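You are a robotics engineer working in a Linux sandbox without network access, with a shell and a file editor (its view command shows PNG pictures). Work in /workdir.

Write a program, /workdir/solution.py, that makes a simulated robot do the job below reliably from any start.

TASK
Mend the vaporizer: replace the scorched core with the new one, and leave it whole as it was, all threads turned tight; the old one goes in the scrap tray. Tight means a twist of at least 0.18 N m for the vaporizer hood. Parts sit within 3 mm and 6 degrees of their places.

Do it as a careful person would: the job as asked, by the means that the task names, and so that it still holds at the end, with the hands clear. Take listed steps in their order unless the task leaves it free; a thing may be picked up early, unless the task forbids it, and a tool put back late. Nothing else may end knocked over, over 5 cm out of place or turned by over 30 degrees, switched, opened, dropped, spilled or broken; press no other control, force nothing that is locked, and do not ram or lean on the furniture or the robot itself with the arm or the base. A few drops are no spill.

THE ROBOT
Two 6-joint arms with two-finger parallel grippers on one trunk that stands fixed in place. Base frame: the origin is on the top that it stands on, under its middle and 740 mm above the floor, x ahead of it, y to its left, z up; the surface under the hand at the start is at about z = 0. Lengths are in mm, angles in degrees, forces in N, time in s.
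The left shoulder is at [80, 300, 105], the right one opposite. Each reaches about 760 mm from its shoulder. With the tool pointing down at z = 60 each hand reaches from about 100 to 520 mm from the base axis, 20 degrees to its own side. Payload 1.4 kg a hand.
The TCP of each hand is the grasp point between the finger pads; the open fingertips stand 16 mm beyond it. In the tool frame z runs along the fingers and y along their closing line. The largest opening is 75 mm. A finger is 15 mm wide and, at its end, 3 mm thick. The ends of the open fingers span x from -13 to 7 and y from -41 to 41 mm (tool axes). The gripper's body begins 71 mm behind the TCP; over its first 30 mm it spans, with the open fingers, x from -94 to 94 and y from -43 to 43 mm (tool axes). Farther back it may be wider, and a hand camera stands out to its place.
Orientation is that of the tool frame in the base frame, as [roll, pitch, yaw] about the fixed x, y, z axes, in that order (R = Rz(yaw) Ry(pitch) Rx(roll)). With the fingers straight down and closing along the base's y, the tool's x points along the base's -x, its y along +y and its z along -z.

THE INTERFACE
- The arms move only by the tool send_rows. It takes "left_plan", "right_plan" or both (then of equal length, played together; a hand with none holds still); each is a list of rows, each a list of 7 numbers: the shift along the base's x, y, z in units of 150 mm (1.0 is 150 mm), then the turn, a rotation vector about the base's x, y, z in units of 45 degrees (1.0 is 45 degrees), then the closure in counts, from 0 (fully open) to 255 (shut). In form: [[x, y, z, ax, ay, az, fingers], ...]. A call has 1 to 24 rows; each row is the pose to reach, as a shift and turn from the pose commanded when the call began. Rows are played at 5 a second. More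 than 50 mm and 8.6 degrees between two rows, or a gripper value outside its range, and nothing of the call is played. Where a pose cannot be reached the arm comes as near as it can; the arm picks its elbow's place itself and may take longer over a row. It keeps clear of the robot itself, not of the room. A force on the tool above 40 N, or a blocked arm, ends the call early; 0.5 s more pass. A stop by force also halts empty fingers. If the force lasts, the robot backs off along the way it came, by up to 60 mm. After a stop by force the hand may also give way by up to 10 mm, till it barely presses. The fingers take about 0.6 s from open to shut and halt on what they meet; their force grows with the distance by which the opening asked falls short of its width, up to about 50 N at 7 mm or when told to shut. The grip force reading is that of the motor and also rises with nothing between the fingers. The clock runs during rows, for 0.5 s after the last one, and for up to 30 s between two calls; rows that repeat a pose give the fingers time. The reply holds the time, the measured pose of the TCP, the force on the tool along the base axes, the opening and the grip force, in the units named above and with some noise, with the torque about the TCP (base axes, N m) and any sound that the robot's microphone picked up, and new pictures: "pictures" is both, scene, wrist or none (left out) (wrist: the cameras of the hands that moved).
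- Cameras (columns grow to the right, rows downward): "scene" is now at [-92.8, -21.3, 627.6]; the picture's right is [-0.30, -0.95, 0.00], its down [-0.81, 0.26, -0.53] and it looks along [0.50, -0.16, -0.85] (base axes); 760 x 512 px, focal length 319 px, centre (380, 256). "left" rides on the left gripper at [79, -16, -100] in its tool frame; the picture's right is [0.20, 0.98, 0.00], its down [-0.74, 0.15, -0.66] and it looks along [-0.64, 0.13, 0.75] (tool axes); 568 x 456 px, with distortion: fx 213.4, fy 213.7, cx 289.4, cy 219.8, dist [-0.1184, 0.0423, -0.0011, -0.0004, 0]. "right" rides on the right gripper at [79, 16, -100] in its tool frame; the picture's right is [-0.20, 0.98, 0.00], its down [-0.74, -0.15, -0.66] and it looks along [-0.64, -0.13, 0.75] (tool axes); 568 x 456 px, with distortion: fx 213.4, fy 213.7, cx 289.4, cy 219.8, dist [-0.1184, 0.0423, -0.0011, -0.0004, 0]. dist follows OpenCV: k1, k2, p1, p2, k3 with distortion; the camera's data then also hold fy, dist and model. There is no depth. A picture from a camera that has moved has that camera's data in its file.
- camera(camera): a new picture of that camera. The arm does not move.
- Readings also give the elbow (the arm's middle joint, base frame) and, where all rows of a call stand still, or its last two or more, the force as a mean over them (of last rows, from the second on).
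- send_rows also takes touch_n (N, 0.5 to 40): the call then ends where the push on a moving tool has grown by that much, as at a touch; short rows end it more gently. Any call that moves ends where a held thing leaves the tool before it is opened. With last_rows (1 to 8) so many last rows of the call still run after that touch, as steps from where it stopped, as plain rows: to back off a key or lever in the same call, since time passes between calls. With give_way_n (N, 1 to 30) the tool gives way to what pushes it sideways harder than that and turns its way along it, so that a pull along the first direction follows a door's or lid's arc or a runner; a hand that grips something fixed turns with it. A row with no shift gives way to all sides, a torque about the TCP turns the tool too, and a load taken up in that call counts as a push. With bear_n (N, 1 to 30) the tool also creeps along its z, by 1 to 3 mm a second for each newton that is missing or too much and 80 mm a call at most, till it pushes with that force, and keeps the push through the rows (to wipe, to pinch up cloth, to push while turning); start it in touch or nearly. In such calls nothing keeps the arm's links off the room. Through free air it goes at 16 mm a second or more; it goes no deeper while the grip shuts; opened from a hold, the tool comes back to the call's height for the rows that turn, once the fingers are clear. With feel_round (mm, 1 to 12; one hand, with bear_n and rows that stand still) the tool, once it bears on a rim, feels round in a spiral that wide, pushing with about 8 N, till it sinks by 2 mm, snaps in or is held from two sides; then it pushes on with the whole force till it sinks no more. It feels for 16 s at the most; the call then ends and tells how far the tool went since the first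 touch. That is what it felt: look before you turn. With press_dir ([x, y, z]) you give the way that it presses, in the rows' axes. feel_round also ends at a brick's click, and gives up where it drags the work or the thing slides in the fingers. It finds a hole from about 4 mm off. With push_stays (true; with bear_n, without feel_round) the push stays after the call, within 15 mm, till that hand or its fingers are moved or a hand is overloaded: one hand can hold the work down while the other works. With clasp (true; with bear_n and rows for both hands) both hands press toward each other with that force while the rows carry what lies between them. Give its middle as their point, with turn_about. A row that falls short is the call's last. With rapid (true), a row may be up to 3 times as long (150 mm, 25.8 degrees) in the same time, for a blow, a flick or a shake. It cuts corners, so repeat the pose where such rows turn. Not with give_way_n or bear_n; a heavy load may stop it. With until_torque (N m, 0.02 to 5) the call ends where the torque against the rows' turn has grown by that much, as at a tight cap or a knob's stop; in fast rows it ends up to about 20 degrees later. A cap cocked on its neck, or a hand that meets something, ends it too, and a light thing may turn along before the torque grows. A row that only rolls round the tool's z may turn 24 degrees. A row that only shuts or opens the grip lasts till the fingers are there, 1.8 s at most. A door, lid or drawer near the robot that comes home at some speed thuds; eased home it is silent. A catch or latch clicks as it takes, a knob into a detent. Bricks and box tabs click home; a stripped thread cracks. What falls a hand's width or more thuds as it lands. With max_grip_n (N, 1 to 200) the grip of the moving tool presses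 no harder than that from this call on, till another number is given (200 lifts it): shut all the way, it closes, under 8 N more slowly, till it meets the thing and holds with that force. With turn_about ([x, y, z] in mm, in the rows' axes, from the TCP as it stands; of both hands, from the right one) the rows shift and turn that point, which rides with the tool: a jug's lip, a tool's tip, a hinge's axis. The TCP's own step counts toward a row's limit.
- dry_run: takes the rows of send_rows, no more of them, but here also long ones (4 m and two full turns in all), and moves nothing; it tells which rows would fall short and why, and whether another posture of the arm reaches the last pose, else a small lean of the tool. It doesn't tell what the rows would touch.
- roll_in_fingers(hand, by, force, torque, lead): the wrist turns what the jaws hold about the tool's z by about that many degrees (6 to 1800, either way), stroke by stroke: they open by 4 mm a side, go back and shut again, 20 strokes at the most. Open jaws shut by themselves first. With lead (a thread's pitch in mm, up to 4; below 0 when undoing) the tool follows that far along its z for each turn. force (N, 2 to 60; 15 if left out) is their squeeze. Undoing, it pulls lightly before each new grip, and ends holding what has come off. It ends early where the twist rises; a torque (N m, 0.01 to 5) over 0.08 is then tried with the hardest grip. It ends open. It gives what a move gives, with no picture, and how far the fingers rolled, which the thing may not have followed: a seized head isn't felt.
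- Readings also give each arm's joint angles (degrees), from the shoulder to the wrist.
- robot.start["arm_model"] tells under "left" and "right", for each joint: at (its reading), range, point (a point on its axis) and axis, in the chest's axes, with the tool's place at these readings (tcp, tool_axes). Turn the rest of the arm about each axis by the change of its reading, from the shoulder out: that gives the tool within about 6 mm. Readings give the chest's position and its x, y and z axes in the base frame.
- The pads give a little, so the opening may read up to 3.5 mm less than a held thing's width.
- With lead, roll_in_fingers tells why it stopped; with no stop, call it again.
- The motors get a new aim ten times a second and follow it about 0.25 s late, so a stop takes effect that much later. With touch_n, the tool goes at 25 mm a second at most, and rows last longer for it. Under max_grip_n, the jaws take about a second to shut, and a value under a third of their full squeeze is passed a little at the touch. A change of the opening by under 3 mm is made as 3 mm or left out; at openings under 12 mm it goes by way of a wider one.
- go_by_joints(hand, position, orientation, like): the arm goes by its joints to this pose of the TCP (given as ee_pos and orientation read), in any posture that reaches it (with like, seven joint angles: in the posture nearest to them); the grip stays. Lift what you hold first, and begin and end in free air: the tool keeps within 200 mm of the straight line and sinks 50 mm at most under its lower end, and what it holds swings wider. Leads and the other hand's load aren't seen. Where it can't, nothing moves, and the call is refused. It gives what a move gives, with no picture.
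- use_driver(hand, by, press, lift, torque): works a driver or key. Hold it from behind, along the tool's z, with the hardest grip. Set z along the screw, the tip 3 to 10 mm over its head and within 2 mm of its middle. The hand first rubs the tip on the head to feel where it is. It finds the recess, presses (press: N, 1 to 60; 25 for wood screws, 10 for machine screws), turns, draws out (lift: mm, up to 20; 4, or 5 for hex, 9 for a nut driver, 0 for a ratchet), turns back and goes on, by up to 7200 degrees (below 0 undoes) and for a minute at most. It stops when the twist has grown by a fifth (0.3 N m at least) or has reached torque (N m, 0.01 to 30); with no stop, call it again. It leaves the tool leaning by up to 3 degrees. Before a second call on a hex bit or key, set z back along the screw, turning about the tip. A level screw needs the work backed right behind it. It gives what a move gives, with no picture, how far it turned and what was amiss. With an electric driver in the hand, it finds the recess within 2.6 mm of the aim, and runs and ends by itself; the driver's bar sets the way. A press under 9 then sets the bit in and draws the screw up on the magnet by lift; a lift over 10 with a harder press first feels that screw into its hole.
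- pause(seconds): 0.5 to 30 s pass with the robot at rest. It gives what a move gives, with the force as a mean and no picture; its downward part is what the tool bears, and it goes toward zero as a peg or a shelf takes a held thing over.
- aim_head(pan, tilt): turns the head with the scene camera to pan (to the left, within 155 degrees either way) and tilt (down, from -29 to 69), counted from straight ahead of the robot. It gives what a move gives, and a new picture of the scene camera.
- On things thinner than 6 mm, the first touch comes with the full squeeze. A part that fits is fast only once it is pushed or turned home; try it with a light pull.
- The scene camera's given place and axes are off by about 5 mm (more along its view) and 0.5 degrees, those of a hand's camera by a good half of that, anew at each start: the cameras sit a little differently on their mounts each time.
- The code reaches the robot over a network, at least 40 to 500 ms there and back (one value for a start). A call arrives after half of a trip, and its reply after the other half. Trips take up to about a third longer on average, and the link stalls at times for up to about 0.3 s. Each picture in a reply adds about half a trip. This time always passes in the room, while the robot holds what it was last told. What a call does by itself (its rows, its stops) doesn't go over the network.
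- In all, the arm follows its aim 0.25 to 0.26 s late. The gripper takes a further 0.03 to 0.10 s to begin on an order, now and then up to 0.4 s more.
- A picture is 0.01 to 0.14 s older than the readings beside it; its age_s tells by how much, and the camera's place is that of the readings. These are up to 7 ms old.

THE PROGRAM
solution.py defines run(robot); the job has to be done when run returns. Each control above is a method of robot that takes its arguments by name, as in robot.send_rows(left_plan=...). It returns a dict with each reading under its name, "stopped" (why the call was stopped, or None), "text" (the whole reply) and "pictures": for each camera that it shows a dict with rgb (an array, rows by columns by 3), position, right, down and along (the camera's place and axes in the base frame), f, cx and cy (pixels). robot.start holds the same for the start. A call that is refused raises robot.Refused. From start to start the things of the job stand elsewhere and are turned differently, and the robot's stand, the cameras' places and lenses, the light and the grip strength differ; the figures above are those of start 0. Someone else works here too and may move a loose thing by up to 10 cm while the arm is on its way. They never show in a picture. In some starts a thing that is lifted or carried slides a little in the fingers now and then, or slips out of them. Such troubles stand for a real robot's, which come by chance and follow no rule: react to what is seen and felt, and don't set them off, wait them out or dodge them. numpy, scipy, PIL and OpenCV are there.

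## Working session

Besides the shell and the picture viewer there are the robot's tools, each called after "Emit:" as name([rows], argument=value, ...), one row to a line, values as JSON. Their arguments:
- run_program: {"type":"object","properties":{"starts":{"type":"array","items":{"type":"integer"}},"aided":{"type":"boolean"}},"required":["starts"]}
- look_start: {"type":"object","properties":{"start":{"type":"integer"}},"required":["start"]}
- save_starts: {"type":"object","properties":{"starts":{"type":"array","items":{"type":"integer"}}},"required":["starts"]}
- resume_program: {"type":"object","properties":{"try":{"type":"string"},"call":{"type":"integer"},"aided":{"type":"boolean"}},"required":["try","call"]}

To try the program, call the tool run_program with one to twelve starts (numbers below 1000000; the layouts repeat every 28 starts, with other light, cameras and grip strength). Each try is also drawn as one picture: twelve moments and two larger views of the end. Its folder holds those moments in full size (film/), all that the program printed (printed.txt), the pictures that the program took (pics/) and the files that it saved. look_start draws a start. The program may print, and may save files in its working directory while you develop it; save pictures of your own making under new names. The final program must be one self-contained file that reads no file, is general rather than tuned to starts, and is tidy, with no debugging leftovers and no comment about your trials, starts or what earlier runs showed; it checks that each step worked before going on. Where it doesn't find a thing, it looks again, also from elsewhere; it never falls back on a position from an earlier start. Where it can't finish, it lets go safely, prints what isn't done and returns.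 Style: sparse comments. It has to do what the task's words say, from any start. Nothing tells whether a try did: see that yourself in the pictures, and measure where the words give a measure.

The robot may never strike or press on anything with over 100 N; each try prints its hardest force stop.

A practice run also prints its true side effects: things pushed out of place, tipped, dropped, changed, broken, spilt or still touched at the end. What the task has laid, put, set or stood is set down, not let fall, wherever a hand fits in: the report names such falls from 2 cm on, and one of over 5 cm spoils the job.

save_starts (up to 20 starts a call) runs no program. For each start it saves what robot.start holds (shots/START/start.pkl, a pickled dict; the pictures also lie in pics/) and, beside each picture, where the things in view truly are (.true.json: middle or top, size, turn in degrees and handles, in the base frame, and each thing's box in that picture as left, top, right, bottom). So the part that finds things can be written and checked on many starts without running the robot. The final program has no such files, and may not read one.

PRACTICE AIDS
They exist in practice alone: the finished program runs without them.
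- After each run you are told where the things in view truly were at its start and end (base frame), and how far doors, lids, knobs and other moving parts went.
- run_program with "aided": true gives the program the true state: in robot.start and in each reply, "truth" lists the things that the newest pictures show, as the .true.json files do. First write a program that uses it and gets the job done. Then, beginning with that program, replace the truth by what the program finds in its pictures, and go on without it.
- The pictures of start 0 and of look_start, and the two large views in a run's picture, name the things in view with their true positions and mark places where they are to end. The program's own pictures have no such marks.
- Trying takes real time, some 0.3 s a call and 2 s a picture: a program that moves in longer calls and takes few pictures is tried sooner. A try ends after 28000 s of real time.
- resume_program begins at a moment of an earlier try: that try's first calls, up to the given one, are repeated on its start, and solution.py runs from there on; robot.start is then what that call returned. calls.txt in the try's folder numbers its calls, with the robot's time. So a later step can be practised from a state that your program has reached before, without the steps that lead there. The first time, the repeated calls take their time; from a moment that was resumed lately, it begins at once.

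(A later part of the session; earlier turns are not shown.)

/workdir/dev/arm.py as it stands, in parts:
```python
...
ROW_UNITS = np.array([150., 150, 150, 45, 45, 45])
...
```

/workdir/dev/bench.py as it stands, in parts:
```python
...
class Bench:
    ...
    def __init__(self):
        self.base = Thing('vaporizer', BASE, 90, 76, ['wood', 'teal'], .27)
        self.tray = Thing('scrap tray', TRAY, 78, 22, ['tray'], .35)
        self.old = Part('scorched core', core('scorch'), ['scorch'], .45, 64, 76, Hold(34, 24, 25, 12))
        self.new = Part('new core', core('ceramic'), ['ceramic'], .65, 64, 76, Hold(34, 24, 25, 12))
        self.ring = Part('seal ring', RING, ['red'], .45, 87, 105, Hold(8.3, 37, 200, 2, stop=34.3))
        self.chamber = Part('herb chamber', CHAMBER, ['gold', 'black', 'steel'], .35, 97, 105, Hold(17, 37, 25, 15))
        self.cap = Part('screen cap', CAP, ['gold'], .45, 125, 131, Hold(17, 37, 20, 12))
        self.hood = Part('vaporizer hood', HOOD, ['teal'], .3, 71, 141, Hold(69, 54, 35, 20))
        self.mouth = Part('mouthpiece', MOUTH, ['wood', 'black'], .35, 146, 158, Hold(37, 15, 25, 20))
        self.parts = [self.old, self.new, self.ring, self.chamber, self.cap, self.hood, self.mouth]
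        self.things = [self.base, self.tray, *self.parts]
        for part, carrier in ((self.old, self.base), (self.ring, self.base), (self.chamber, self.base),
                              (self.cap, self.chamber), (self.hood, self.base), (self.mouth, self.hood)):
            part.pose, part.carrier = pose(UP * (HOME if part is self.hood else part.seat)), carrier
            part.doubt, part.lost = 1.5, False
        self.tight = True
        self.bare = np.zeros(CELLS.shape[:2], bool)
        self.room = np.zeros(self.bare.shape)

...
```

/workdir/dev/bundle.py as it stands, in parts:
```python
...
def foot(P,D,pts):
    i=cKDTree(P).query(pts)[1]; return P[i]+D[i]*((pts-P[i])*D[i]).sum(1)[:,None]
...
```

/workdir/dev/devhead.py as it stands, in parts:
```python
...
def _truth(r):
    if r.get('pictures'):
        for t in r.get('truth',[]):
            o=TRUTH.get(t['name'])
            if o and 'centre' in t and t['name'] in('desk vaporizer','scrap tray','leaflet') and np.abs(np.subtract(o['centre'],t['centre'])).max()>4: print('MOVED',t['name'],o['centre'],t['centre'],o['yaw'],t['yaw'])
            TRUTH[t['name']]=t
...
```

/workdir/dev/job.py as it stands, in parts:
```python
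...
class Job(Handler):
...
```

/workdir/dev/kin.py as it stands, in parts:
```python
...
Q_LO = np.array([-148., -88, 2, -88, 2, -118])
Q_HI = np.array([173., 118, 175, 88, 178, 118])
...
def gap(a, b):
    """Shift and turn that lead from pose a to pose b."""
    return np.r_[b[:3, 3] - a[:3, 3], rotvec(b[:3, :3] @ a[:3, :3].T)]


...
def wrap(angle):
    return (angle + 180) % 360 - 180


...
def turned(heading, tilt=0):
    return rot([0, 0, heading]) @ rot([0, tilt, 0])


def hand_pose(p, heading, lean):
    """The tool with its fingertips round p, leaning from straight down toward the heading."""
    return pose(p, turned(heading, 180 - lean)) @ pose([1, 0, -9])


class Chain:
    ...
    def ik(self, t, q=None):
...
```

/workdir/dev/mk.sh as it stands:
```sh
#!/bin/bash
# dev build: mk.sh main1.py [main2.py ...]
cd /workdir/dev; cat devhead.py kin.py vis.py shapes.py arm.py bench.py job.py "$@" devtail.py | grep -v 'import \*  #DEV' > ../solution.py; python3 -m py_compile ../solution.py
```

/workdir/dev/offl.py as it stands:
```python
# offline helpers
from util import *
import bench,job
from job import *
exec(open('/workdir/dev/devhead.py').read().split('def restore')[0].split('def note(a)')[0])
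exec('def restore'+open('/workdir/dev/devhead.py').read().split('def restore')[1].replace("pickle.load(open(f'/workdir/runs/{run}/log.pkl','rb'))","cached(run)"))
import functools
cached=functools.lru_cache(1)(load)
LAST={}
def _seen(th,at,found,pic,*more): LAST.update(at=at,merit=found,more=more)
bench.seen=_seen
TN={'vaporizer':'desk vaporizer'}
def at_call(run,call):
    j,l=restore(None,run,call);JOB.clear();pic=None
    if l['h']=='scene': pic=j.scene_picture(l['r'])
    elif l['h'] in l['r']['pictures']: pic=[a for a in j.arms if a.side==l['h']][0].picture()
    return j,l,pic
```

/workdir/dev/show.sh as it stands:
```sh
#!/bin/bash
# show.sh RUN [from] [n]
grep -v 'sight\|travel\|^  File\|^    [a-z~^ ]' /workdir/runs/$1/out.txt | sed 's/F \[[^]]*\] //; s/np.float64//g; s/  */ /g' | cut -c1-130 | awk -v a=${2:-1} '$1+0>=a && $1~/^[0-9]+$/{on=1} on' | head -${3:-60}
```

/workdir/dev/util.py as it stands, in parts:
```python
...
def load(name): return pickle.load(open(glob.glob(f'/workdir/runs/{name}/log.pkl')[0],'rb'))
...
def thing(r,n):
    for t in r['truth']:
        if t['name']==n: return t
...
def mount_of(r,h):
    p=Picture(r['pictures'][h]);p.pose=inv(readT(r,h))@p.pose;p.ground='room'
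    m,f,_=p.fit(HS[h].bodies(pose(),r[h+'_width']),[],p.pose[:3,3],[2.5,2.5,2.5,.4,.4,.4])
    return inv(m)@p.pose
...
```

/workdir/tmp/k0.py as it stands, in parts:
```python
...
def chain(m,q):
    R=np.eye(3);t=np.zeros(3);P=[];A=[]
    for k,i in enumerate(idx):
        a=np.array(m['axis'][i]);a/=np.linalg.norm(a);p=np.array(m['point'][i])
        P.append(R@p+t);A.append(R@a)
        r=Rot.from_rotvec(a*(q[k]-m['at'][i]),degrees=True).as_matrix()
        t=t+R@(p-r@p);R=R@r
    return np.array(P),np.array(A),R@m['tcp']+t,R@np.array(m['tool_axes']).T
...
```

```bash
cd /workdir/dev; for s in 112 118 123 116; do echo == $s; ./show.sh 027_start$s 1 2000 | grep -v resid | grep -B17 '>> TIGHT' | sed 's/hood>seat//; s/vaporizer hood//'; done
```

```text
== 112
161  [ 275. -108. 141.1] lag [-1. -0.3 -0.5 -0. ] Mz -0.03 w 53.5 49.9
162  [ 272.4 -105.9 140.3] lag [ 1.1 -0.5 1.2 1. ] Mz 0.05 w 53.5 50.0
163  [ 272.2 -103.8 140.5] lag [ 0.6 -0.8 1.7 1.1] Mz 0.07 w 53.5 49.4
164  [ 272.4 -103.6 140.5] lag [ 0.8 -0.6 1.7 0.6] Mz 0.02 w 74.4 0.0
165  [ 275.2 -108.4 141.6] lag [-0.8 -0.7 0.4 -0.1] Mz -0.02 w 74.4 0.1
 fit  0.64 [ 274.5 -105.8 110.7] tilt 0.3 moved [ 0.5 -0.7 -0.8] ERR [-4.5 -0.8 -0.3] ttilt 0
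166  [ 275. -108.1 141.5] lag [-1.1 -0.2 0.4 -0.1] Mz 0.0 w 53.5 49.8
167  [ 272. -105.9 141.1] lag [ 0.7 -0.6 3.1 1.7] Mz 0.15 w 53.2 49.8
168  [ 272. -105.2 141.2] lag [0. 0. 0. 0.] Mz -0.12 w 53.2 49.9 stopped in row 4 (right hand): the torque grew by the am
169  [ 271. -104.6 140.7] lag [2.7 1.6 4.8 1.9] Mz 0.28 w 53.2 49.6
170  [ 271.5 -105.2 140.9] lag [-0.2 -0.4 0.7 2.7] Mz 0.29 w 53.2 49.9
171  [ 271.6 -105. 140.8] lag [ 0. -0.6 0.6 2.5] Mz 0.26 w 53.2 49.6
172  [ 271.7 -104.9 141. ] lag [ 0.4 -0.9 0.9 2.6] Mz 0.29 w 53.2 50.1
173  [ 271.6 -104.6 141.1] lag [ 0.6 -1.2 0.9 2.8] Mz 0.43 w 53.2 49.7
174  [ 272.1 -104.9 141. ] lag [-0. -0.3 0.9 3. ] Mz 0.42 w 53.2 49.2
175  [ 271.4 -104.7 141.1] lag [ 0.3 -1.3 0.9 3. ] Mz 0.42 w 53.0 49.1
176  [ 270.9 -104.4 140.9] lag [ 0. -1.4 0.7 3.7] Mz 0.58 w 53.0 48.0
>> TIGHT 62.4340027305009 0.58
== 118
180  [ 233.5 -173.1 141. ] lag [-0.5 -0.3 2.9 1.2] Mz 0.13 w 52.9 56.2
181  [ 234. -172.3 139.5] lag [-0. 0.4 1.3 0.3] Mz 0.04 w 74.0 0.1
182  [ 237.1 -178.9 138.7] lag [-1.1 -0.5 -1.5 0.1] Mz -0.02 w 74.0 0.1
 fit  0.67 [ 236.6 -175.8 110.8] tilt 0.4 moved [ 0.2 -0.4 0.3] ERR [-6.4 -4.8 0.8] ttilt 0
183  [ 237.1 -179. 139.3] lag [-1.1 -0.8 -0.9 0.1] Mz -0.04 w 53.5 55.9
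184  [ 233.9 -177.7 139. ] lag [0. 0. 0. 0.] Mz -0.06 w 53.2 55.9 stopped in row 14 (right hand): the torque grew by the 
185  [ 233.9 -177.5 138.9] lag [-0.7 0.2 -1.1 1.4] Mz 0.21 w 53.2 56.2
186  [ 233.7 -177.6 139. ] lag [0.3 0.7 0.9 1.6] Mz 0.19 w 53.2 55.5
187  [ 233.6 -177.4 139. ] lag [0.3 0.8 0.9 1.9] Mz 0.28 w 53.2 56.1
188  [ 233.6 -177.5 139. ] lag [0.4 0.6 0.9 2.2] Mz 0.28 w 53.2 55.8
189  [ 233.4 -177.3 139. ] lag [0.3 0.6 0.9 2. ] Mz 0.27 w 53.2 55.9
190  [ 233.2 -177.4 139.1] lag [0.1 0.4 0.9 2.3] Mz 0.28 w 53.2 55.9
191  [ 233.1 -177.4 139.1] lag [0.1 0.4 0.9 2.1] Mz 0.34 w 53.2 56.0
192  [ 233.1 -177.3 139.1] lag [0.2 0.3 1. 2.6] Mz 0.37 w 53.2 56.1
193  [ 233. -177.1 139. ] lag [0.1 0.4 0.9 2.3] Mz 0.31 w 53.2 55.9
194  [ 233. -177.3 139.1] lag [1.3 0.8 1.7 2.7] Mz 0.4 w 53.2 55.2
195  [ 232.9 -177.1 138.8] lag [1.9 1.4 3. 4.6] Mz 0.67 w 53.2 55.6
>> TIGHT 62.52466189552685 0.67
== 123
173  [ 299.9 -165. 140.8] lag [-1.8 -1.3 2.4 -0. ] Mz 0.02 w 53.3 59.3
174  [ 300.4 -164.8 139.5] lag [-1.3 -1.1 1.1 -0. ] Mz -0.01 w 74.3 0.0
175  [ 304.6 -170.2 141.4] lag [-0.2 -1.1 0.6 -0.2] Mz -0.03 w 74.3 0.0
 fit  0.64 [ 303.4 -167. 111.4] tilt 0.5 moved [ 0. -0.6 0.3] ERR [10.4 5. 0.4] ttilt 0
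176  [ 303.2 -170.2 141.1] lag [-1.7 -1.3 0.2 -0.3] Mz -0.07 w 53.3 59.7
177  [ 299.4 -168.9 140.6] lag [0. 0. 0. 0.] Mz -0.06 w 53.3 59.4 stopped in row 17 (right hand): the torque grew by the 
178  [ 299.4 -168.6 140.6] lag [-1.7 -1.3 0.1 1.3] Mz 0.15 w 53.3 59.9
179  [ 299.4 -168.6 140.4] lag [-0.7 -0.8 4. 1.6] Mz 0.19 w 53.3 59.2
180  [ 299.3 -168.4 140.4] lag [-0.8 -0.8 4. 1.5] Mz 0.2 w 53.3 60.0
181  [ 299.3 -168.3 140.4] lag [-0.9 -0.9 3.8 1.8] Mz 0.24 w 53.3 60.2
182  [ 299.2 -168.3 140.5] lag [-0.8 -0.9 4. 2.2] Mz 0.26 w 53.3 59.7
183  [ 299.2 -168.1 140.5] lag [-1.4 -1.2 2.2 2. ] Mz 0.3 w 53.3 59.9
184  [ 299.3 -167.7 140.6] lag [-1.5 -1.2 0.1 2.1] Mz 0.3 w 53.3 59.6
185  [ 299.2 -167.7 140.5] lag [-0.7 -0.7 2.8 2.4] Mz 0.32 w 53.3 59.7
186  [ 299.2 -167.6 140.6] lag [-0.2 -0.5 2. 2.2] Mz 0.28 w 53.3 60.2
187  [ 299.2 -167.3 140.5] lag [-1.3 -1. 0.4 2. ] Mz 0.28 w 53.3 59.5
188  [ 298.9 -167.3 140.5] lag [-1.6 -1.1 0.3 2.9] Mz 0.48 w 53.3 59.7
>> TIGHT 62.86610929192486 0.48
== 116
197  [ 177.8 -180.8 139.4] lag [0. 0. 0. 0.] Mz -0.04 w 53.3 50.3 stopped in row 12 (right hand): the torque grew by the 
198  [ 177.9 -180.8 139.4] lag [-2.1 -1.8 -2.2 0.8] Mz 0.14 w 53.3 50.2
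199  [ 177.9 -180.9 139.5] lag [-0.9 -1. -2.4 1.1] Mz 0.17 w 53.3 50.6
200  [ 177.8 -180.8 139.4] lag [0.5 0.4 0.4 0.9] Mz 0.14 w 53.3 50.1
201  [ 177.7 -180.8 139.2] lag [0.6 0.4 0.3 1.1] Mz 0.17 w 53.3 50.1
202  [ 177.7 -180.8 139.3] lag [ 0.1 -0.3 -0.8 1. ] Mz 0.18 w 53.3 50.4
203  [ 177.8 -181. 139.2] lag [ 0.9 -0. 0.3 1.7] Mz 0.23 w 53.3 50.4
204  [ 177.7 -180.9 139.2] lag [ 0.7 -0.2 -0. 1.9] Mz 0.29 w 53.3 50.2
205  [ 177.4 -181.1 139.2] lag [ 0.7 -0.3 0.2 1.6] Mz 0.34 w 53.3 50.7
206  [ 177.4 -181.1 139.2] lag [ 0.8 -0.3 0.2 1.9] Mz 0.32 w 53.3 50.2
207  [ 177.3 -181.1 139.1] lag [ 0.8 -0.5 0.2 2.1] Mz 0.3 w 53.3 50.3
208  [ 176.8 -181.1 139.2] lag [-0.6 -1.5 -1.9 1.7] Mz 0.35 w 53.3 50.5
209  [ 176.7 -181.1 139.2] lag [-0.4 -1.4 -1.4 2. ] Mz 0.36 w 53.3 50.1
210  [ 176.9 -180.7 139.2] lag [-0.2 -1.2 -1.6 2. ] Mz 0.39 w 53.0 49.8
211  [ 176.7 -180.8 139.1] lag [-0. -1.2 -1.1 1.8] Mz 0.32 w 52.8 49.1
212  [ 175.7 -182. 138.9] lag [-0.7 -2.2 -4.2 2. ] Mz 0.35 w 52.8 48.6
213  [ 175.2 -182.2 138.8] lag [-3. -4.6 -3.5 2.4] Mz 0.46 w 52.8 48.1
>> TIGHT 62.52394082460696 0.46
```

```bash
cd /workdir/dev; cat > ../tmp/y.py <<'E'
from util import *
for s in sys.argv[1:]:
    st,L=load(s);out=[]
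    for l in L:
        h,b=thing(l['r'],'vaporizer hood'),thing(l['r'],'desk vaporizer')
        if l['r']['pictures'] and h and b and l['tag'] in('hood>seat',) and norm(np.subtract(h['centre'],b['centre'])[:2])<5 and h['centre'][2]<122:
            out.append(f"{wrap(h['yaw']-b['yaw']):.0f}/{h['foot_top_z'][0]:.0f}")
    print(s,*out)
E
../py ../tmp/y.py 027_start1{12,14,16,17,18,19,20,23}; ./show.sh 027_start113 1 2000 | grep -v resid | grep -m1 -B12 -A3 MISHAP;  grep -B3 -A12 'plan scorched' ../runs/027_start113/out.txt | cut -c1-150; ./show.sh 027_start115 1 2000 | grep -v resid | grep -m2 -B8 -A3 MISHAP; ./show.sh 027_start122 1 2000 | grep -v resid | grep -m1 -B8 -A3 MISHAP
```

```text
027_start112 25/71 -40/70 -168/69 61/68 -68/67 163/66 36/65 -94/64 137/63 24/62 24/62
027_start114 22/71 -43/70 -171/69 58/68 -73/67 157/66 28/65 -103/64 125/63 21/62 21/62
027_start116 23/71 -38/71 -158/70 81/69 -39/68 -160/67 78/65 -41/65 -162/64 76/62 22/62 22/62 22/62 22/62
027_start117 26/71 -40/70 -169/69 62/68 -66/67 164/66 34/65 -95/64 138/63 25/62 25/62
027_start118 73/71 -33/70 -162/69 68/68 -63/67 167/66 38/65 -91/64 140/63 72/62 72/62
027_start119 26/71 -38/71 -166/69 64/68 -65/67 167/66 36/65 -93/64 138/63 25/62 25/62
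027_start120 29/71 -37/70 -167/69 62/68 -67/67 164/66 33/65 -98/64 133/63 29/62 29/62
027_start123 53/71 -32/70 -163/69 67/68 -63/67 167/66 37/65 -94/64 135/63 52/62 52/62
 fit seal ring 0.92 [ 303.3 -139.6 105.2] tilt 0.2 moved [-0. -0.1 -0.4] ERR [17.3 1.4 0.2] ttilt 1
115 ring>seat [ 293.5 -128.2 121.6] lag [-0.4 0.1 0.2 0.1] Mz 0.03 w 6.4 26.4
116 ring>seat [ 293.3 -127.8 122. ] lag [-0.6 0.5 0.6 0.1] Mz -0.01 w 21.3 0.1
117 ring>seat [ 294. -129. 139.6] lag [-0.9 -1.1 0.1 -0.2] Mz -0.01 w 21.3 0.0
 fit seal ring 1.53 any 1 [ 301.9 -140.5 93.7] tilt 0.3 moved [-0.7 -1.3 1.7] ERR [15.9 0.5 1.7] ttilt 0
118 chamber>seat [ 270.9 -315.7 74.2] lag [ 0.4 -1.2 1.9 -0.2] Mz -0.03 w 21.3 0.0
 fit herb chamber 1.3 any 1 [ 627.6 -419. 19.1] tilt 89.8 moved [ 353.9 -104.7 2.9] ERR [ 367.6 -106. 2.1] ttilt 0
119 chamber>seat [ 616.9 -418.4 126.8] lag [-7.5 1.1 1. 0.2] Mz 0.01 w 21.3 0.0
 fit herb chamber 0.52 any 1 [ 645.5 -400.9 20.5] tilt 89.1 moved [18. 18. 1.5]
 fit herb chamber 0.52 any 1 [ 645.5 -400.9 20.5] tilt 89.1 moved [18. 18. 1.5]
120 scene
 fit herb chamber 1.31 any 1 [ 49.7 -367.7 19.9] tilt 97.2 moved [-577.9 51.3 0.8] ERR [-210.3 -54.7 2.9] ttilt 0
MISHAP the right arm cannot reach [ 50. -364. 260.]
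121 chamber>seat [ 617.2 -418.4 126.3] lag [ 0.4 0.3 -0.5 0. ] Mz 0.03 w 21.3 0.2
122 chamber>seat [ 617.9 -418.8 160.2] lag [-0.2 0.7 5.1 0.1] Mz 0.0 w 21.3 0.1
MISHAP the right arm cannot reach [ 50. -364. 260.]
   resid 0.47 [-0.49  1.16 -0.66  0.05  0.36  0.28]
   sight 0.89 [ 0.37 -0.38  0.03 -0.01  0.03 -0.18] sd [0.87 0.85 0.5  0.15 0.16 0.42]
   fit scorched core 2.54 any 1 [ 300.9 -140.    87. ] tilt 2.4 moved [-2.1 -0.8  2.5] ERR [14.9  0.   2. ] ttilt 0
   plan scorched core 3.6 (34, 6, np.float64(34.0), np.float64(-15.0), np.float64(0.0), array([ 430.29, -396.52,    4.  ]))
82 core>tray [ 299.6 -139.5  134.1] lag [-0.3  1.  -0.  -0.1] F [1.3, 1.4, 1.3] Mz 0.03 w 44.2 0.0
83 core>tray [ 301.1 -141.8  108.6] lag [0.8 1.1 3.4 0.2] F [-0.7, 0.4, 0.7] Mz -0.02 w 44.2 0.1
84 core>tray [ 299.3 -140.2  107.5] lag [ 1.5 -0.2  1.1 -0.1] F [-0.1, 0.1, -0.1] Mz 0.01 w 44.2 0.0
85 core>tray [ 299.2 -140.2  107.5] lag [ 1.4 -0.1  1.1 -0.1] F [0.5, -0.3, 0.1] Mz 0.0 w 22.9 21.8
86 core>tray [ 299.3 -140.6  125. ] lag [-0.5 -1.5 -4.6 -0.1] F [-1.0, 0.0, -1.8] Mz 0.0 w 22.9 21.6
   sight 0.92 [-0.32  0.5   0.06  0.08 -0.03  0.1 ] sd [0.75 0.74 0.5  0.17 0.17 0.41]
   fit scorched core 0.91 [ 302.6 -138.7  102.8] tilt 1.0 moved [ 2.   1.3 -1.6] ERR [16.6  1.3  0.8] ttilt 1
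   travel 11.3 clear 9.1 rows 19
87 core>tray [ 426.  -395.9   73.7] lag [ 0.1 -0.7  1.7 -0.1] F [-0.3, -0.5, 0.3] Mz 0.0 w 22.9 21.7
   resid 0.32 [-0.5  -1.29 -2.   -0.   -0.12  0.03]
   fit scorched core 0.75 [ 430.6 -397.2   51.4] tilt 0.7 moved [ 0.4 -0.2 -0.2] ERR [15.6 -0.2  0.4] ttilt 1
   fit scrap tray 1.87 any 1 [ 433.7 -390.9   11. ] tilt 0.0 moved [3.4 5.6 0. ] ERR [16.7 -0.9  0. ] ttilt 0
91 core>tray [ 336.9 -413.2 46.8] lag [-0.4 -0.5 0.7 -0.2] Mz -0.01 w 43.7 0.1
92 core>tray [ 338. -412.9 72.5] lag [-0.8 0.3 -5.2 -0.2] Mz 0.0 w 43.7 0.1
 fit scorched core 1.05 any 1 [ 343.9 -415.9 24.4] tilt 0.0 moved [ 0.1 -0.5 1. ] ERR [-0.1 0.1 0.4] ttilt 0
93 core>seat [ 225. -319.7 89.2] lag [0. 0. 0. 0.] Mz -0.02 w 43.7 0.1 right hand out of reach, approached as far as the arm can: 
 fit new core 1.77 any 1 [ 222.4 -321.1 21.6] tilt 0.0 moved [-3.9 -1.1 -0.1] ERR [-1.6 0.9 1.6] ttilt 0
 plan new core 0.9 (34, 12, (-7.0), (35.0), (0.0), array([ 290.35, -140.02, 64. ]))
94 core>seat [ 224.9 -319.7 88.1] lag [0. 0. 0. 0.] Mz 0.0 w 43.7 0.0 right hand out of reach, approached as far as the arm can: r
95 core>seat [ 225. -319.6 88.1] lag [ 0.1 0. 0. -0.1] Mz 0.0 w 0.0 28.6
MISHAP the fingers missed the new core
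96 core>seat [ 225.4 -320.1 87.9] lag [ 0.4 -0.7 -0.2 -0.1] Mz 0.0 w 0.0 28.5
97 core>seat [ 225.4 -320.2 87.6] lag [ 0.4 -0.7 -0.5 -0.1] Mz 0.0 w 44.3 0.1
98 core>seat [ 227.7 -320.4 115.2] lag [ 1.2 -0.9 -3.9 -0.2] Mz -0.01 w 44.3 0.1
99 core>seat [ 225.6 -321.1 89.8] lag [0. 0. 0. 0.] Mz -0.02 w 44.3 0.0 right hand out of reach, approached as far as the arm can:
 fit new core 1.75 any 1 [ 222.3 -321.4 21.9] tilt 0.0 moved [-0.1 -0.3 0.2] ERR [-1.7 0.6 1.9] ttilt 0
 plan new core 0.9 (34, 12, (-8.0), (35.0), (0.0), array([ 290.35, -140.02, 64. ]))
100 core>seat [ 224.4 -321.1 88.8] lag [0. 0. 0. 0.] Mz -0.03 w 44.3 0.1 right hand out of reach, approached as far as the arm can
101 core>seat [ 224.4 -321.2 88.4] lag [ 0.1 0. -0.4 0.3] Mz 0.0 w 0.0 22.4
MISHAP the fingers missed the new core
102 core>seat [ 224.4 -321.2 88.4] lag [0. 0. 0. 0.] Mz 0.02 w 0.0 22.6
103 core>seat [ 224.3 -321.2 88.4] lag [-0.1 -0.1 0. -0.1] Mz -0.02 w 44.3 0.1
104 core>seat [ 224.1 -321.2 117.1] lag [-1.2 -0.1 -2.8 -0.3] Mz -0.04 w 44.3 0.0
79 core>tray [ 261.8 -395.3 258.9] lag [-0.6 0.4 2.4 0.1] Mz -0.06 w 75.0 0.0
80 core>tray [203.8 201.6 135.2] lag [-1. -0.7 0.9 -0.5] Mz -0.03 w 51.3 0.0
 fit scorched core 2.31 any 1 [206.7 201.6 85.8] tilt 1.1 moved [-1.3 1.1 1.3] ERR [-9.3 2.6 0.8] ttilt 0
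 plan scorched core 4.0 (34, 54, (-34.0), (-53.0), (0.0), array([ 458.52, -221.81, 4. ]))
81 core>tray [202.8 202.6 135.9] lag [-1.4 0. 1.6 -0.4] Mz -0.04 w 44.4 0.0
82 core>tray [199.9 205.2 168.6] lag [0. 0. 0. 0.] Mz -0.05 w 44.4 0.1 left hand out of reach, approached as far as the arm can: r
83 core>tray [199.9 205.2 168.6] lag [0. 0. 0. 0.] Mz 0.04 w 44.4 0.2 left hand out of reach, approached as far as the arm can: ro
84 core>tray [200.9 205.1 169.4] lag [1. 0. 0.9 0.2] Mz 0.04 w 0.0 20.6
MISHAP the fingers missed the scorched core
85 core>tray [201. 204.8 169.2] lag [ 0.1 -0.2 -0.3 -0.1] Mz 0.08 w 0.0 20.3
86 core>tray [201.8 204.8 168.9] lag [ 0.9 -0.2 -0.5 0.1] Mz 0.06 w 44.4 0.1
87 core>tray [203.1 204.6 191.1] lag [ 1.2 0.3 -9.2 -0.1] Mz -0.04 w 44.4 0.1
```

```bash
cd /workdir/dev; cat > ../tmp/y2.py <<'E'
from offl import *
for run in sorted(glob.glob('/workdir/runs/02[4-7]*/out.txt')):
    if 'out of reach' not in open(run).read(): continue
    run=run.split('/')[-2];st,L=load(run);n=0
    for i,l in enumerate(L):
        if 'out of reach' in l['r']['text'] and n<2:
            n+=1;print(run,i+1,[x for x in l['r']['text'].split('\n') if 'out of reach' in x][0][60:],l['r'][l['h']+'_joint angles'],l['r'][l['h']+'_elbow'])
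print([(j['range']) for j in st['arm_model']['right']['joints']] if 'joints' in st['arm_model']['right'] else st['arm_model']['right'])
E
../py ../tmp/y2.py;  ./show.sh 027_start116 1 2000 | grep -v resid | grep  -B7 -A3 'MISHAP\|WIGGLE'; for s in 118 119 120 121; do echo $s; ./show.sh 027_start$s 1 2000 | grep -v resid | grep  -B4 -A5 'MISHAP' | cut -c1-110; done
```

```text
024_start27 77 w 1 (row 1: the arm can't take that pose from this posture; short by 0.0 mm and 3.0 degrees) [16.1, -13.5, 0.0, 123.0, 65.7, 91.1, -89.3] [20.0, 310.9, 362.0]
026_start110 258 ow 16 (row 16: the arm would meet the robot's body; short by 18.0 mm and 3.0 degrees) [106.6, 26.1, 0.0, 40.4, 81.5, 91.6, 0.6] [20.9, -169.9, 342.0]
027_start115 93 ow 14 (row 14: the arm would meet the robot's body; short by 18.0 mm and 0.0 degrees) [-6.9, -29.5, 0.0, 133.5, 59.9, 91.1, -1.1] [-49.2, -286.9, 334.9]
027_start115 94 ow 1 (row 1: the arm would meet the robot's body; short by 17.0 mm and 2.0 degrees) [-7.0, -29.5, 0.0, 133.8, 59.6, 91.0, -1.2] [-49.2, -286.9, 334.9]
027_start116 88 ow 7 (row 7: the arm would meet the robot's body; short by 9.0 mm and 0.0 degrees) [37.4, -34.1, 0.0, 132.5, 71.4, 83.3, -20.9] [-42.0, -378.1, 324.0]
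027_start116 89 ow 1 (row 1: the arm would meet the robot's body; short by 17.0 mm and 1.0 degrees) [37.5, -34.1, 0.0, 132.5, 71.4, 83.3, -20.8] [-42.0, -378.1, 324.0]
027_start118 105 ow 5 (row 5: the arm would meet the robot's body; short by 5.0 mm and 0.0 degrees) [-41.6, -23.4, 0.0, 138.0, 51.2, 87.1, 0.8] [-3.9, -243.0, 347.1]
027_start122 82 w 9 (row 9: the arm would meet the robot's body; short by 11.0 mm and 0.0 degrees) [33.0, -64.7, 0.0, 137.9, 49.1, 88.3, 2.0] [-123.0, 419.2, 218.0]
027_start122 83 w 1 (row 1: the arm would meet the robot's body; short by 16.0 mm and 1.0 degrees) [33.0, -64.7, 0.0, 137.9, 49.1, 88.3, 2.0] [-123.0, 419.2, 218.0]
{'at': [0.49, 26.3, 0.0, 73.51, 81.98, 89.74, 0.44], 'range': [[-148.0, 173.0], [-88.0, 118.0], [0.0, 0.0], [2.0, 175.0], [-88.0, 88.0], [2.0, 178.0], [-118.0, 118.0]], 'point': [[60.0, -300.0, -40.9], [80.0, -299.8, 0.0], [80.0, -299.8, 0.0], [197.0, -298.8, 236.7], [448.6, -296.6, 254.1], [485.8, -296.3, 178.9], [445.2, -296.5, 144.8]], 'axis': [[0.0, 0.0, 1.0], [-0.0086, 1.0, 0.0], [0.0, 0.0, 0.0], [-0.0086, 1.0, 0.0], [-0.0086, 1.0, 0.0], [-0.9995, -0.0086, 0.0314], [-0.0314, 0.0043, -0.9995]], 'slides': [False, False, False, False, False, False, False], 'tcp': [397.1, -296.0, 15.3], 'tool_axes': [[-0.9995, -0.0009, 0.0314], [-0.0008, 1.0, 0.0043], [-0.0314, 0.0043, -0.9995]]}
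86 ring>aside [ 176.4 -181.4 131.9] lag [0. 0. 0. 0.] Mz 0.0 w 35.1 0.8 stopped in row 4 (right hand): the held thing left the too
87 ring>aside [ 174.9 -182.8 133.3] lag [-0.8 -0.7 -2.8 -0.2] Mz -0.01 w 35.1 0.7
 fit seal ring 0.86 [ 176.2 -180.5 118.2] tilt 2.6 moved [ 0.1 0.1 -2.1] ERR [-3.8 -2.5 2.2] ttilt 3
88 ring>aside [ 154.1 -225.3 101.7] lag [0. 0. 0. 0.] Mz -0.01 w 35.1 0.4 right hand out of reach, approached as far as the arm ca
 fit seal ring 0.97 [ 155.5 -222.7 86.3] tilt 0.6 moved [ 0.2 0.2 -0.2] ERR [-3.5 -1.7 0.3] ttilt 1
89 ring>aside [ 154.3 -225.4 101.4] lag [0. 0. 0. 0.] Mz -0.03 w 35.1 1.0 right hand out of reach, approached as far as the arm ca
90 ring>aside [ 154.3 -225.4 101.4] lag [0. 0. 0. 0.] Mz -0.01 w 35.1 0.7 right hand out of reach, approached as far as the arm ca
MISHAP something is in the way under the seal ring
91 ring>aside [ 154.3 -225.4 101.4] lag [0. 0. 0. 0.] Mz -0.05 w 35.1 0.5
92 ring>aside [ 153.6 -226. 100.5] lag [-0.7 -0.7 -0.9 -0. ] Mz 0.0 w 51.0 0.1
93 ring>aside [ 153.6 -225.8 129.7] lag [-0.5 -0.4 -2.7 -0. ] Mz 0.0 w 51.0 0.1
--
112 core>seat [ 175.5 -182.2 127. ] lag [-0.7 -0.3 -0.3 0.2] Mz -0.03 w 22.9 24.6
 fit new core 0.82 [ 177.8 -179.9 103.9] tilt 1.1 moved [-0.1 -0.1 -0.2] ERR [-4.2 -1.9 1.9] ttilt 1
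113 core>seat [ 175. -182.2 120.3] lag [-0.8 -0.5 -0.3 -0.2] Mz 0.03 w 22.9 24.5
114 core>seat [ 174.3 -180.5 120.3] lag [-0.5 -0.5 -0.6 0. ] Mz 0.01 w 22.9 24.7
115 core>seat [ 175.3 -180.3 121.8] lag [-0.6 0.4 0.5 0.2] Mz 0.01 w 22.9 24.3
116 core>seat [ 174.6 -181.9 109.3] lag [-0.7 -0.6 5.9 0.3] Mz 0.01 w 22.9 24.5
 fit new core 0.93 [ 177. -179.2 86.7] tilt 0.4 moved [-0.1 -0.1 0.1] ERR [-4. -2.2 1.7] ttilt 1
WIGGLE new core 2.5
117 core>seat [ 174.5 -181.5 109. ] lag [0.9 1.7 5.6 0.2] Mz 0.01 w 22.9 24.5
 fit new core 0.95 [ 177. -178.8 86.4] tilt 1.0 moved [ 0. -0. -0.1] ERR [-4. -1.8 1.4] ttilt 0
118 core>seat [ 174.8 -181.7 109.2] lag [ 0.3 -0.2 0.2 -0.1] Mz -0.02 w 22.9 23.8
--
212 hood>seat [ 175.7 -182. 138.9] lag [-0.7 -2.2 -4.2 2. ] Mz 0.35 w 52.8 48.6
213 hood>seat [ 175.2 -182.2 138.8] lag [-3. -4.6 -3.5 2.4] Mz 0.46 w 52.8 48.1
>> TIGHT 62.52394082460696 0.46
214 hood>seat [ 175. -182.4 138.7] lag [-0.2 -0.2 -0.1 0.2] Mz 0.06 w 52.8 48.1
215 hood>seat [ 175.1 -182.3 138.7] lag [-0.1 -0.1 -0.1 0.1] Mz 0.01 w 73.8 0.1
216 hood>seat [ 176.3 -181.9 188.7] lag [ 0.3 0.2 -1.6 0.2] Mz -0.05 w 73.8 0.2
217 hood>seat [ 177. -179.8 230.5] lag [ 0. -0.8 -2.2 -0.3] Mz -0.03 w 73.8 0.0
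MISHAP the vaporizer is not where it was
218 hood>seat [ 177.1 -179.9 230.4] lag [ 0. 0. -0.1 -0. ] Mz -0.03 w 73.8 0.1
219 hood>seat [ 178.1 -179.9 260.1] lag [ 0.2 -0.1 -1.7 0.2] Mz 0.04 w 73.8 0.0
 fit vaporizer 0.96 any 7 [ 175. -182.8 38. ] tilt 0.0 moved [-4. -5.4 0. ] ERR [-3. -1.8 0. ] ttilt 0
118
72 ring>aside [ 239. -179.3 132.2] lag [ 0.3 0.5 0.1 -0.3] Mz 0.01 w 34.0 0.8
 fit seal ring 0.68 [ 238.4 -177.9 115.5] tilt 1.0 moved [-0.2 -1.6 -3.5] ERR [-4.6 -5.9 3.5] ttilt 1
73 ring>aside [ 286.3 -170.5 92.3] lag [-0.6 2. -0.5 0.3] Mz -0.02 w 34.0 0.0
 fit seal ring 0.1 [ 285.5 -171.1 68.8] tilt 2.4 moved [-1.3 -1.8 -8. ] ERR [ 43.5 0.9 -23.2] ttilt 0
MISHAP the seal ring is not in the fingers
74 ring>aside [ 284.4 -171.3 93.6] lag [-0.9 -0.6 -0.2 0.5] Mz 0.0 w 34.0 0.0
75 ring>aside [ 284.8 -171.4 93.5] lag [-0.5 -0.7 -0.2 0.4] Mz 0.01 w 51.0 0.1
76 ring>aside [ 285.3 -171.3 122.3] lag [-0.4 -0.1 -4.1 0.3] Mz 0.0 w 51.0 0.1
 fit seal ring 1.67 any 1 [ 235.5 -176. 93.3] tilt 0.6 moved [-50.4 -6.1 16.7] ERR [-6.5 -4. 1.3] ttilt 0
77 ring>aside [ 233.4 -178.9 144.3] lag [ 0.7 -0.9 1.9 -0.1] Mz 0.0 w 51.0 0.0
--
 fit seal ring 0.79 [ 234.5 -177.6 118.7] tilt 2.0 moved [-0.3 -0.9 -0.4] ERR [-6.5 -6.6 3.7] ttilt 2
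83 ring>aside [ 220.4 -212.9 189.2] lag [0.5 1.1 0.5 0.6] Mz 0.03 w 34.0 0.1
84 ring>aside [ 236.4 -221.7 87.5] lag [2.1 1.2 1. 0.2] Mz 0.02 w 34.0 0.0
 fit seal ring 0.08 [ 238.3 -223.6 64. ] tilt 2.4 moved [ -0.7 -1.2 -12.1] ERR [ 7.3 -13.6 1. ] ttilt 0
MISHAP the seal ring is not in the fingers
85 ring>aside [ 237.1 -221.3 89.4] lag [-0.7 -0.5 0.4 -0.1] Mz 0.04 w 34.0 0.1
86 ring>aside [ 237. -221.3 89.3] lag [-0.7 -0.5 0.4 -0.1] Mz 0.02 w 51.0 0.1
87 ring>aside [ 235.2 -221.4 118.8] lag [-2.7 -0.8 -2.7 0.2] Mz -0.01 w 51.0 0.0
 fit seal ring 0.89 any 1 [ 225.1 -214.4 63.2] tilt 180.0 moved [-13.2 8.5 -13.3] ERR [-5.9 -4.4 0.2] ttilt 0
88 scene
119
71 ring>aside [ 308.4 -177.9 104.8] lag [0.6 0.2 3.2 0.2] Mz 0.01 w 36.1 11.9
72 ring>aside [ 308.4 -178.5 130.7] lag [0. 0. 0. 0.] Mz -0.04 w 45.0 0.0 stopped in row 4 (right hand): the h
73 ring>aside [ 308.8 -178.4 132.3] lag [-0.6 -0.5 -3.7 -0. ] Mz -0.02 w 35.2 0.0
 fit seal ring 0.96 [ 305.7 -178. 97.8] tilt 1.9 moved [ -3. 0.6 -22.8] ERR [-0.3 0. 5.8] ttilt 0
MISHAP the seal ring is not in the fingers
74 ring>aside [ 307.6 -178.5 133. ] lag [-0.3 0.5 -0.1 0.1] Mz 0.01 w 35.2 0.1
75 ring>aside [ 307.7 -178.8 132.9] lag [-0.1 0.1 -0.2 -0. ] Mz 0.01 w 51.1 0.1
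76 ring>aside [ 309.1 -178.9 163. ] lag [-0. 0.5 -0.4 0. ] Mz -0.04 w 51.1 0.1
 fit seal ring 2.18 any 1 [ 307.6 -178.7 94.8] tilt 2.3 moved [ -1. -0.3 -25.7] ERR [ 1.6 -0.7 2.8] ttilt 0
77 ring>aside [ 304.8 -180.1 144.9] lag [ 0.6 -0.5 -0.6 -0.3] Mz -0.01 w 51.1 0.0
120
68 ring>aside [ 281.9 -131.6 131. ] lag [ 1.2 -0.5 -0.8 -0.3] Mz -0.01 w 34.2 1.3
 fit seal ring 0.84 [ 281.2 -131.9 117. ] tilt 0.5 moved [-1. -0.4 -2.3] ERR [0.2 1.1 3. ] ttilt 1
69 ring>aside [318.5 -94.1 93.1] lag [0.2 0.6 5.2 0.1] Mz 0.02 w 34.0 0.1
 fit seal ring 0.21 [319.5 -93.2 84.2] tilt 3.6 moved [2. 1.5 5.6] ERR [-67.5 -32.2 79.2] ttilt 180
MISHAP the seal ring is not in the fingers
70 ring>aside [317.8 -95.2 92.6] lag [ 0.3 -0.6 -0.3 -0.2] Mz -0.02 w 34.0 0.0
71 ring>aside [317.7 -95.2 92.2] lag [ 0.1 -0.5 -0.7 -0.1] Mz -0.01 w 51.0 0.1
72 ring>aside [317.9 -95.2 120.7] lag [-0.1 -1.2 -3.6 -0.1] Mz -0.01 w 51.0 0.0
 fit seal ring 0.88 any 1 [390. -59.8 4.5] tilt 0.0 moved [ 72.4 35.2 -73.9] ERR [ 3. 1.2 -0.5] ttilt 180
73 scene
121
70 ring>aside [ 309.9 -173.9 104.9] lag [-0.1 1.6 3.1 0.2] Mz 0.02 w 35.4 11.3
71 ring>aside [ 310. -174. 133.5] lag [0. 0. 0. 0.] Mz 0.0 w 34.5 0.1 stopped in row 4 (right hand): the held 
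72 ring>aside [ 310.3 -173.9 133.3] lag [0.1 0.3 3.6 0.1] Mz 0.01 w 34.5 0.1
 fit seal ring 0.89 [ 308.1 -175. 107. ] tilt 10.8 moved [ -2. -1.1 -14.7] ERR [2.1 1. 6. ] ttilt 13
MISHAP the seal ring is not in the fingers
73 ring>aside [ 309.4 -174.7 133.9] lag [ 0. -0.3 0.2 -0.1] Mz 0.0 w 34.5 0.1
74 ring>aside [ 309.3 -174.7 133.8] lag [-0.1 -0.1 0.1 -0. ] Mz 0.03 w 50.6 0.1
75 ring>aside [ 310.1 -174.2 164.5] lag [-0.1 -0.6 0.1 0. ] Mz 0.02 w 50.6 0.0
 fit seal ring 2.15 any 1 [ 311.4 -172.8 100.2] tilt 11.1 moved [ 1.4 1.2 -21.7] ERR [ 5.4 3.2 -0.8] ttilt 13
76 ring>aside [ 308.7 -173.4 138. ] lag [ 0. 1.7 -0.8 0.6] Mz 0.01 w 50.6 0.1
```

```bash
cd /workdir/dev; cat > ../tmp/y3.py <<'E'
from offl import *
for run in sorted(glob.glob(f'/workdir/runs/{sys.argv[1]}*/out.txt')):
    run=run.split('/')[-2];st,L=load(run);out=[];cur=[];other=[]
    for i,l in enumerate(L):
        if l['h']=='scene': continue
        t=l['held'] and l['r']['pictures'] and thing(l['r'],l['held']);w=l['r'][l['h']+'_width']
        if t: cur.append((l['held'],i+1,l['pose'][2,3]-t['centre'][2],w,l['r'][l['h']+'_finger_force'],t['tilt']))
        if not l['held'] and cur:
            if cur[0][0]=='seal ring' and 30<cur[0][3]<36 and cur[0][2]<21: out.append('>'.join(f'{c[2]:.1f}' for c in cur)+f'({cur[0][3]})')
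            elif cur[0][0]!='seal ring' and (np.ptp([c[2] for c in cur])>3.2 or max(c[5] for c in cur)>6): other.append((cur[0][0],cur[0][1],[(round(c[2],1),c[5]) for c in cur]))
            cur=[]
    print(run[-3:],*out,*other)
E
../py ../tmp/y3.py '02[467]' | sed 's/np.float64//g'
```

```text
t10 11.7>8.7(35.6) 14.6>14.9>-3.3(32.1)
t11 15.7>17.8>-12.2(32.5)
t12
t13 15.9>15.8>16.1(31.2) ('vaporizer hood', 46, [((29.9), 2), ((33.2), 2)])
t14 14.7>15.6>86.0(32.7)
t16
t18
rt2
t27 10.4>9.5(35.6)
rt6 15.5>17.9>-13.4(32.8)
rt7 16.7>16.2>16.7(31.9) ('scorched core', 88, [((21.7), 0), ((18.1), 1)])
rt9
100 17.8>17.9>16.6(34.2) 16.6>18.3>19.4(35.1) 16.5>16.8>16.2(34.2) ('vaporizer hood', 42, [((29.6), 1), ((29.8), 1), ((35.8), 3)])
101 17.9>17.9>18.5(35.1) 17.5>39.2(34.0) 17.0>17.6>18.3(34.8) 18.4>30.3>-3.6(30.7) 15.0>14.5>18.5(34.0) ('vaporizer hood', 355, [((25.7), 1), ((127.0), 0)])
102 14.8>14.7>15.3(34.4) 17.9>17.6(34.7) 17.0>16.6(34.7)
103 15.0>16.8>15.8(35.1) 16.2>16.5>15.3(35.1) 16.3>19.2>-0.3(34.0) 18.0>21.6>0.7(34.3) 16.4>18.4>30.6(35.1)
104 19.6>20.0>87.5(34.2) 14.6>15.2>13.1(34.9) 18.5>18.4>18.7(35.0)
105 14.9>17.1>18.7(35.4) 18.2>19.0>18.9(35.4) 17.0>17.3>17.6(34.8) ('vaporizer hood', 43, [((29.5), 1), ((29.7), 1), ((33.5), 3)])
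106 13.6>13.8>13.6(34.3) 14.1>14.1(34.7) 18.0>17.7(34.5)
107 17.4>19.4>-1.5(35.1) 18.1>17.7>17.1(34.0) 18.4>18.2>16.8(31.7) 17.9>18.0>18.1(33.8) 15.8>15.7>15.4(34.6)
108 18.3>17.7>18.8(34.2) 17.8>18.5>18.9(35.3) 16.2>16.6>15.9(35.0) ('herb chamber', 56, [((7.0), 0), ((10.2), 1)])
109 16.6>17.1>17.2(34.0) 16.3>17.1>16.6(35.2) 18.3>18.7>18.7(35.2) ('vaporizer hood', 43, [((27.1), 1), ((27.6), 2), ((31.4), 4)])
110 19.3>19.0>15.1(31.2) 18.7>18.8>18.6(35.2) 19.4>19.4>19.6(35.2) ('vaporizer hood', 79, [((24.2), 1), ((24.9), 3), ((29.7), 4)]) ('herb chamber', 93, [((0.6), 1), ((5.3), 3)])
111 15.6>15.5>14.5(34.8) 14.7>15.1>15.0(34.6)
112 16.6>15.8(34.5) ('scorched core', 80, [((24.0), 1), ((20.4), 1)])
113 16.3>16.7>15.7(34.1) ('vaporizer hood', 42, [((29.4), 1), ((29.3), 2), ((32.6), 3)])
114 15.5>15.7>15.7(33.9) ('scorched core', 85, [((22.8), 0), ((26.6), 1)])
115 17.3>17.8>17.2(34.0) ('vaporizer hood', 42, [((30.0), 1), ((30.3), 2), ((33.2), 2)])
116 17.9>17.3>15.7(35.1) ('vaporizer hood', 58, [((32.0), 1), ((32.2), 1), ((37.1), 2)]) ('herb chamber', 71, [((10.3), 0), ((17.5), 1)]) ('new core', 111, [((34.0), 1), ((25.0), 1), ((24.3), 1), ((24.0), 0)]) ('herb chamber', 137, [((13.4), 1), ((9.1), 1), ((8.4), 0)]) ('vaporizer hood', 149, [((30.5), 1), ((28.6), 1), ((27.9), 2), ((27.5), 1), ((26.8), 0)])
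117 14.6>14.6>14.3(33.6) ('scorched core', 86, [((21.3), 1), ((17.4), 2)])
118 18.0>20.2>0.3(34.0) 16.2>16.9>24.5(34.0) ('herb chamber', 130, [((9.1), 1), ((5.7), 1), ((5.3), 0)])
119 17.4>16.6>16.0(34.0)
120 15.3>17.0>88.1(34.2) ('herb chamber', 114, [((12.2), 1), ((9.0), 1), ((8.6), 0)])
121
122 17.1>16.3>16.3(34.5)
123 17.9>18.2>17.8(33.6) ('new core', 99, [((20.9), 0), ((24.8), 1), ((23.5), 0)])
```

```bash
cd /workdir/dev
cat > x13.py <<'E'
def run(robot):
    j=Job(robot);JOB.append(j);rng=np.random.default_rng(int(abs(j.head.sum()*1000)));out=[]
    while len(out)<500:
        a=j.arms[rng.integers(2)];s=np.sign(a.chain.foot[1])
        wide=rng.random()<.3
        bearing=-s*(rng.uniform(40,110) if wide else rng.uniform(-70,70));r=rng.uniform(150,450) if wide else rng.uniform(70,250)
        t=hand_pose(np.r_[a.chain.foot,0]+turned(bearing)@[r,0,rng.uniform(10,250)],bearing+rng.normal()*35,rng.choice([rng.uniform(-45,60),rng.uniform(0,30)]))
        q=a.chain.ik(t)
        if q is None or (q<Q_LO+1).any() or (q>Q_HI-1).any(): continue
        r=robot.dry_run(**{a.side+'_plan':[[*map(float,gap(a.cmd,t)/ROW_UNITS),100.]]})
        out.append((a.side,q,r['text']))
    pickle.dump(out,open('dry.pkl','wb'));print('END')
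E
./mk.sh x13.py
```

```text
(no output)
```

Emit:
run_program(starts=[0,1,3,4], aided=true)

```text
start 0: the program ran to its end; ended at 110 s after 500 calls; force stops 0; side effects: none; picture: runs/028_start0/film.png
truly, at the start (base frame, mm): desk vaporizer middle [279.0, -105.0, 38.0], turned -161.0 degrees; new core middle [371.0, -286.0, 20.0], turned 101.0 degrees; mouthpiece middle [279.0, -105.0, 173.0], turned -161.0 degrees; vaporizer hood middle [279.0, -105.0, 110.0], turned -161.0 degrees; scrap tray inside top [445.0, -443.0, 4.0], turned -128.0 degrees; scrap tray middle [445.0, -443.0, 11.0], turned -128.0 degrees; tissue box middle [620.0, -380.0, 63.0], turned -71.0 degrees; leaflet middle [541.0, 87.0, 133.0], turned -86.0 degrees; vape box middle [620.0, -590.0, 11.0], turned -56.0 degrees
truly, at the end (base frame, mm): desk vaporizer middle [279.0, -105.0, 38.0], turned -161.0 degrees; new core middle [371.0, -286.0, 20.0], turned 101.0 degrees; mouthpiece middle [279.0, -105.0, 173.0], turned -161.0 degrees; vaporizer hood middle [279.0, -105.0, 110.0], turned -161.0 degrees; scrap tray inside top [445.0, -443.0, 4.0], turned -128.0 degrees; scrap tray middle [445.0, -443.0, 11.0], turned -128.0 degrees; tissue box middle [620.0, -380.0, 63.0], turned -71.0 degrees; leaflet middle [541.0, 87.0, 133.0], turned -86.0 degrees; vape box middle [620.0, -590.0, 11.0], turned -56.0 degrees
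cpu 2 END

start 1: the program ran to its end; ended at 160 s after 500 calls; force stops 0; side effects: none; picture: runs/028_start1/film.png
truly, at the start (base frame, mm): desk vaporizer middle [286.0, -140.0, 38.0], turned -153.0 degrees; new core middle [401.0, -274.0, 20.0], turned -57.0 degrees; mouthpiece middle [286.0, -140.0, 173.0], turned -153.0 degrees; vaporizer hood middle [286.0, -140.0, 110.0], turned -153.0 degrees; scrap tray inside top [417.0, -390.0, 4.0], turned 7.0 degrees; scrap tray middle [417.0, -390.0, 11.0], turned 7.0 degrees; leaflet middle [562.0, 132.0, 133.0], turned -70.0 degrees; tissue box middle [670.0, -430.0, 63.0], turned -71.0 degrees
truly, at the end (base frame, mm): desk vaporizer middle [286.0, -140.0, 38.0], turned -153.0 degrees; new core middle [401.0, -274.0, 20.0], turned -57.0 degrees; mouthpiece middle [286.0, -140.0, 173.0], turned -153.0 degrees; vaporizer hood middle [286.0, -140.0, 110.0], turned -153.0 degrees; scrap tray inside top [417.0, -390.0, 4.0], turned 7.0 degrees; scrap tray middle [417.0, -390.0, 11.0], turned 7.0 degrees; leaflet middle [562.0, 132.0, 133.0], turned -70.0 degrees; tissue box middle [670.0, -430.0, 63.0], turned -71.0 degrees
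cpu 2 END

start 3: the program ran to its end; ended at 36 s after 500 calls; force stops 0; side effects: none; picture: runs/028_start3/film.png
truly, at the start (base frame, mm): desk vaporizer middle [290.0, -146.0, 38.0], turned -114.0 degrees; new core middle [224.0, -322.0, 20.0], turned 88.0 degrees; mouthpiece middle [290.0, -146.0, 173.0], turned -114.0 degrees; vaporizer hood middle [290.0, -146.0, 110.0], turned -114.0 degrees; scrap tray inside top [344.0, -415.0, 4.0], turned -166.0 degrees; scrap tray middle [344.0, -415.0, 11.0], turned -166.0 degrees; leaflet middle [529.0, 103.0, 133.0], turned -85.0 degrees; tissue box middle [670.0, -430.0, 63.0], turned -71.0 degrees
truly, at the end (base frame, mm): desk vaporizer middle [290.0, -146.0, 38.0], turned -114.0 degrees; new core middle [224.0, -322.0, 20.0], turned 88.0 degrees; mouthpiece middle [290.0, -146.0, 173.0], turned -114.0 degrees; vaporizer hood middle [290.0, -146.0, 110.0], turned -114.0 degrees; scrap tray inside top [344.0, -415.0, 4.0], turned -166.0 degrees; scrap tray middle [344.0, -415.0, 11.0], turned -166.0 degrees; leaflet middle [529.0, 103.0, 133.0], turned -85.0 degrees; tissue box middle [670.0, -430.0, 63.0], turned -71.0 degrees
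cpu 2 END

start 4: the program ran to its end; ended at 75 s after 500 calls; force stops 0; side effects: none; picture: runs/028_start4/film.png
truly, at the start (base frame, mm): desk vaporizer middle [182.0, -177.0, 38.0], turned -78.0 degrees; new core middle [315.0, -31.0, 20.0], turned -176.0 degrees; mouthpiece middle [182.0, -177.0, 173.0], turned -78.0 degrees; vaporizer hood middle [182.0, -177.0, 110.0], turned -78.0 degrees; scrap tray inside top [230.0, -413.0, 4.0], turned -77.0 degrees; leaflet middle [529.0, 182.0, 133.0], turned -78.0 degrees; scrap tray middle [230.0, -413.0, 11.0], turned -77.0 degrees; tissue box middle [620.0, -380.0, 63.0], turned -71.0 degrees; vape box middle [620.0, -590.0, 11.0], turned -56.0 degrees
truly, at the end (base frame, mm): desk vaporizer middle [182.0, -177.0, 38.0], turned -78.0 degrees; new core middle [315.0, -31.0, 20.0], turned -176.0 degrees; mouthpiece middle [182.0, -177.0, 173.0], turned -78.0 degrees; vaporizer hood middle [182.0, -177.0, 110.0], turned -78.0 degrees; scrap tray inside top [230.0, -413.0, 4.0], turned -77.0 degrees; leaflet middle [529.0, 182.0, 133.0], turned -78.0 degrees; scrap tray middle [230.0, -413.0, 11.0], turned -77.0 degrees; tissue box middle [620.0, -380.0, 63.0], turned -71.0 degrees; vape box middle [620.0, -590.0, 11.0], turned -56.0 degrees
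cpu 2 END
```

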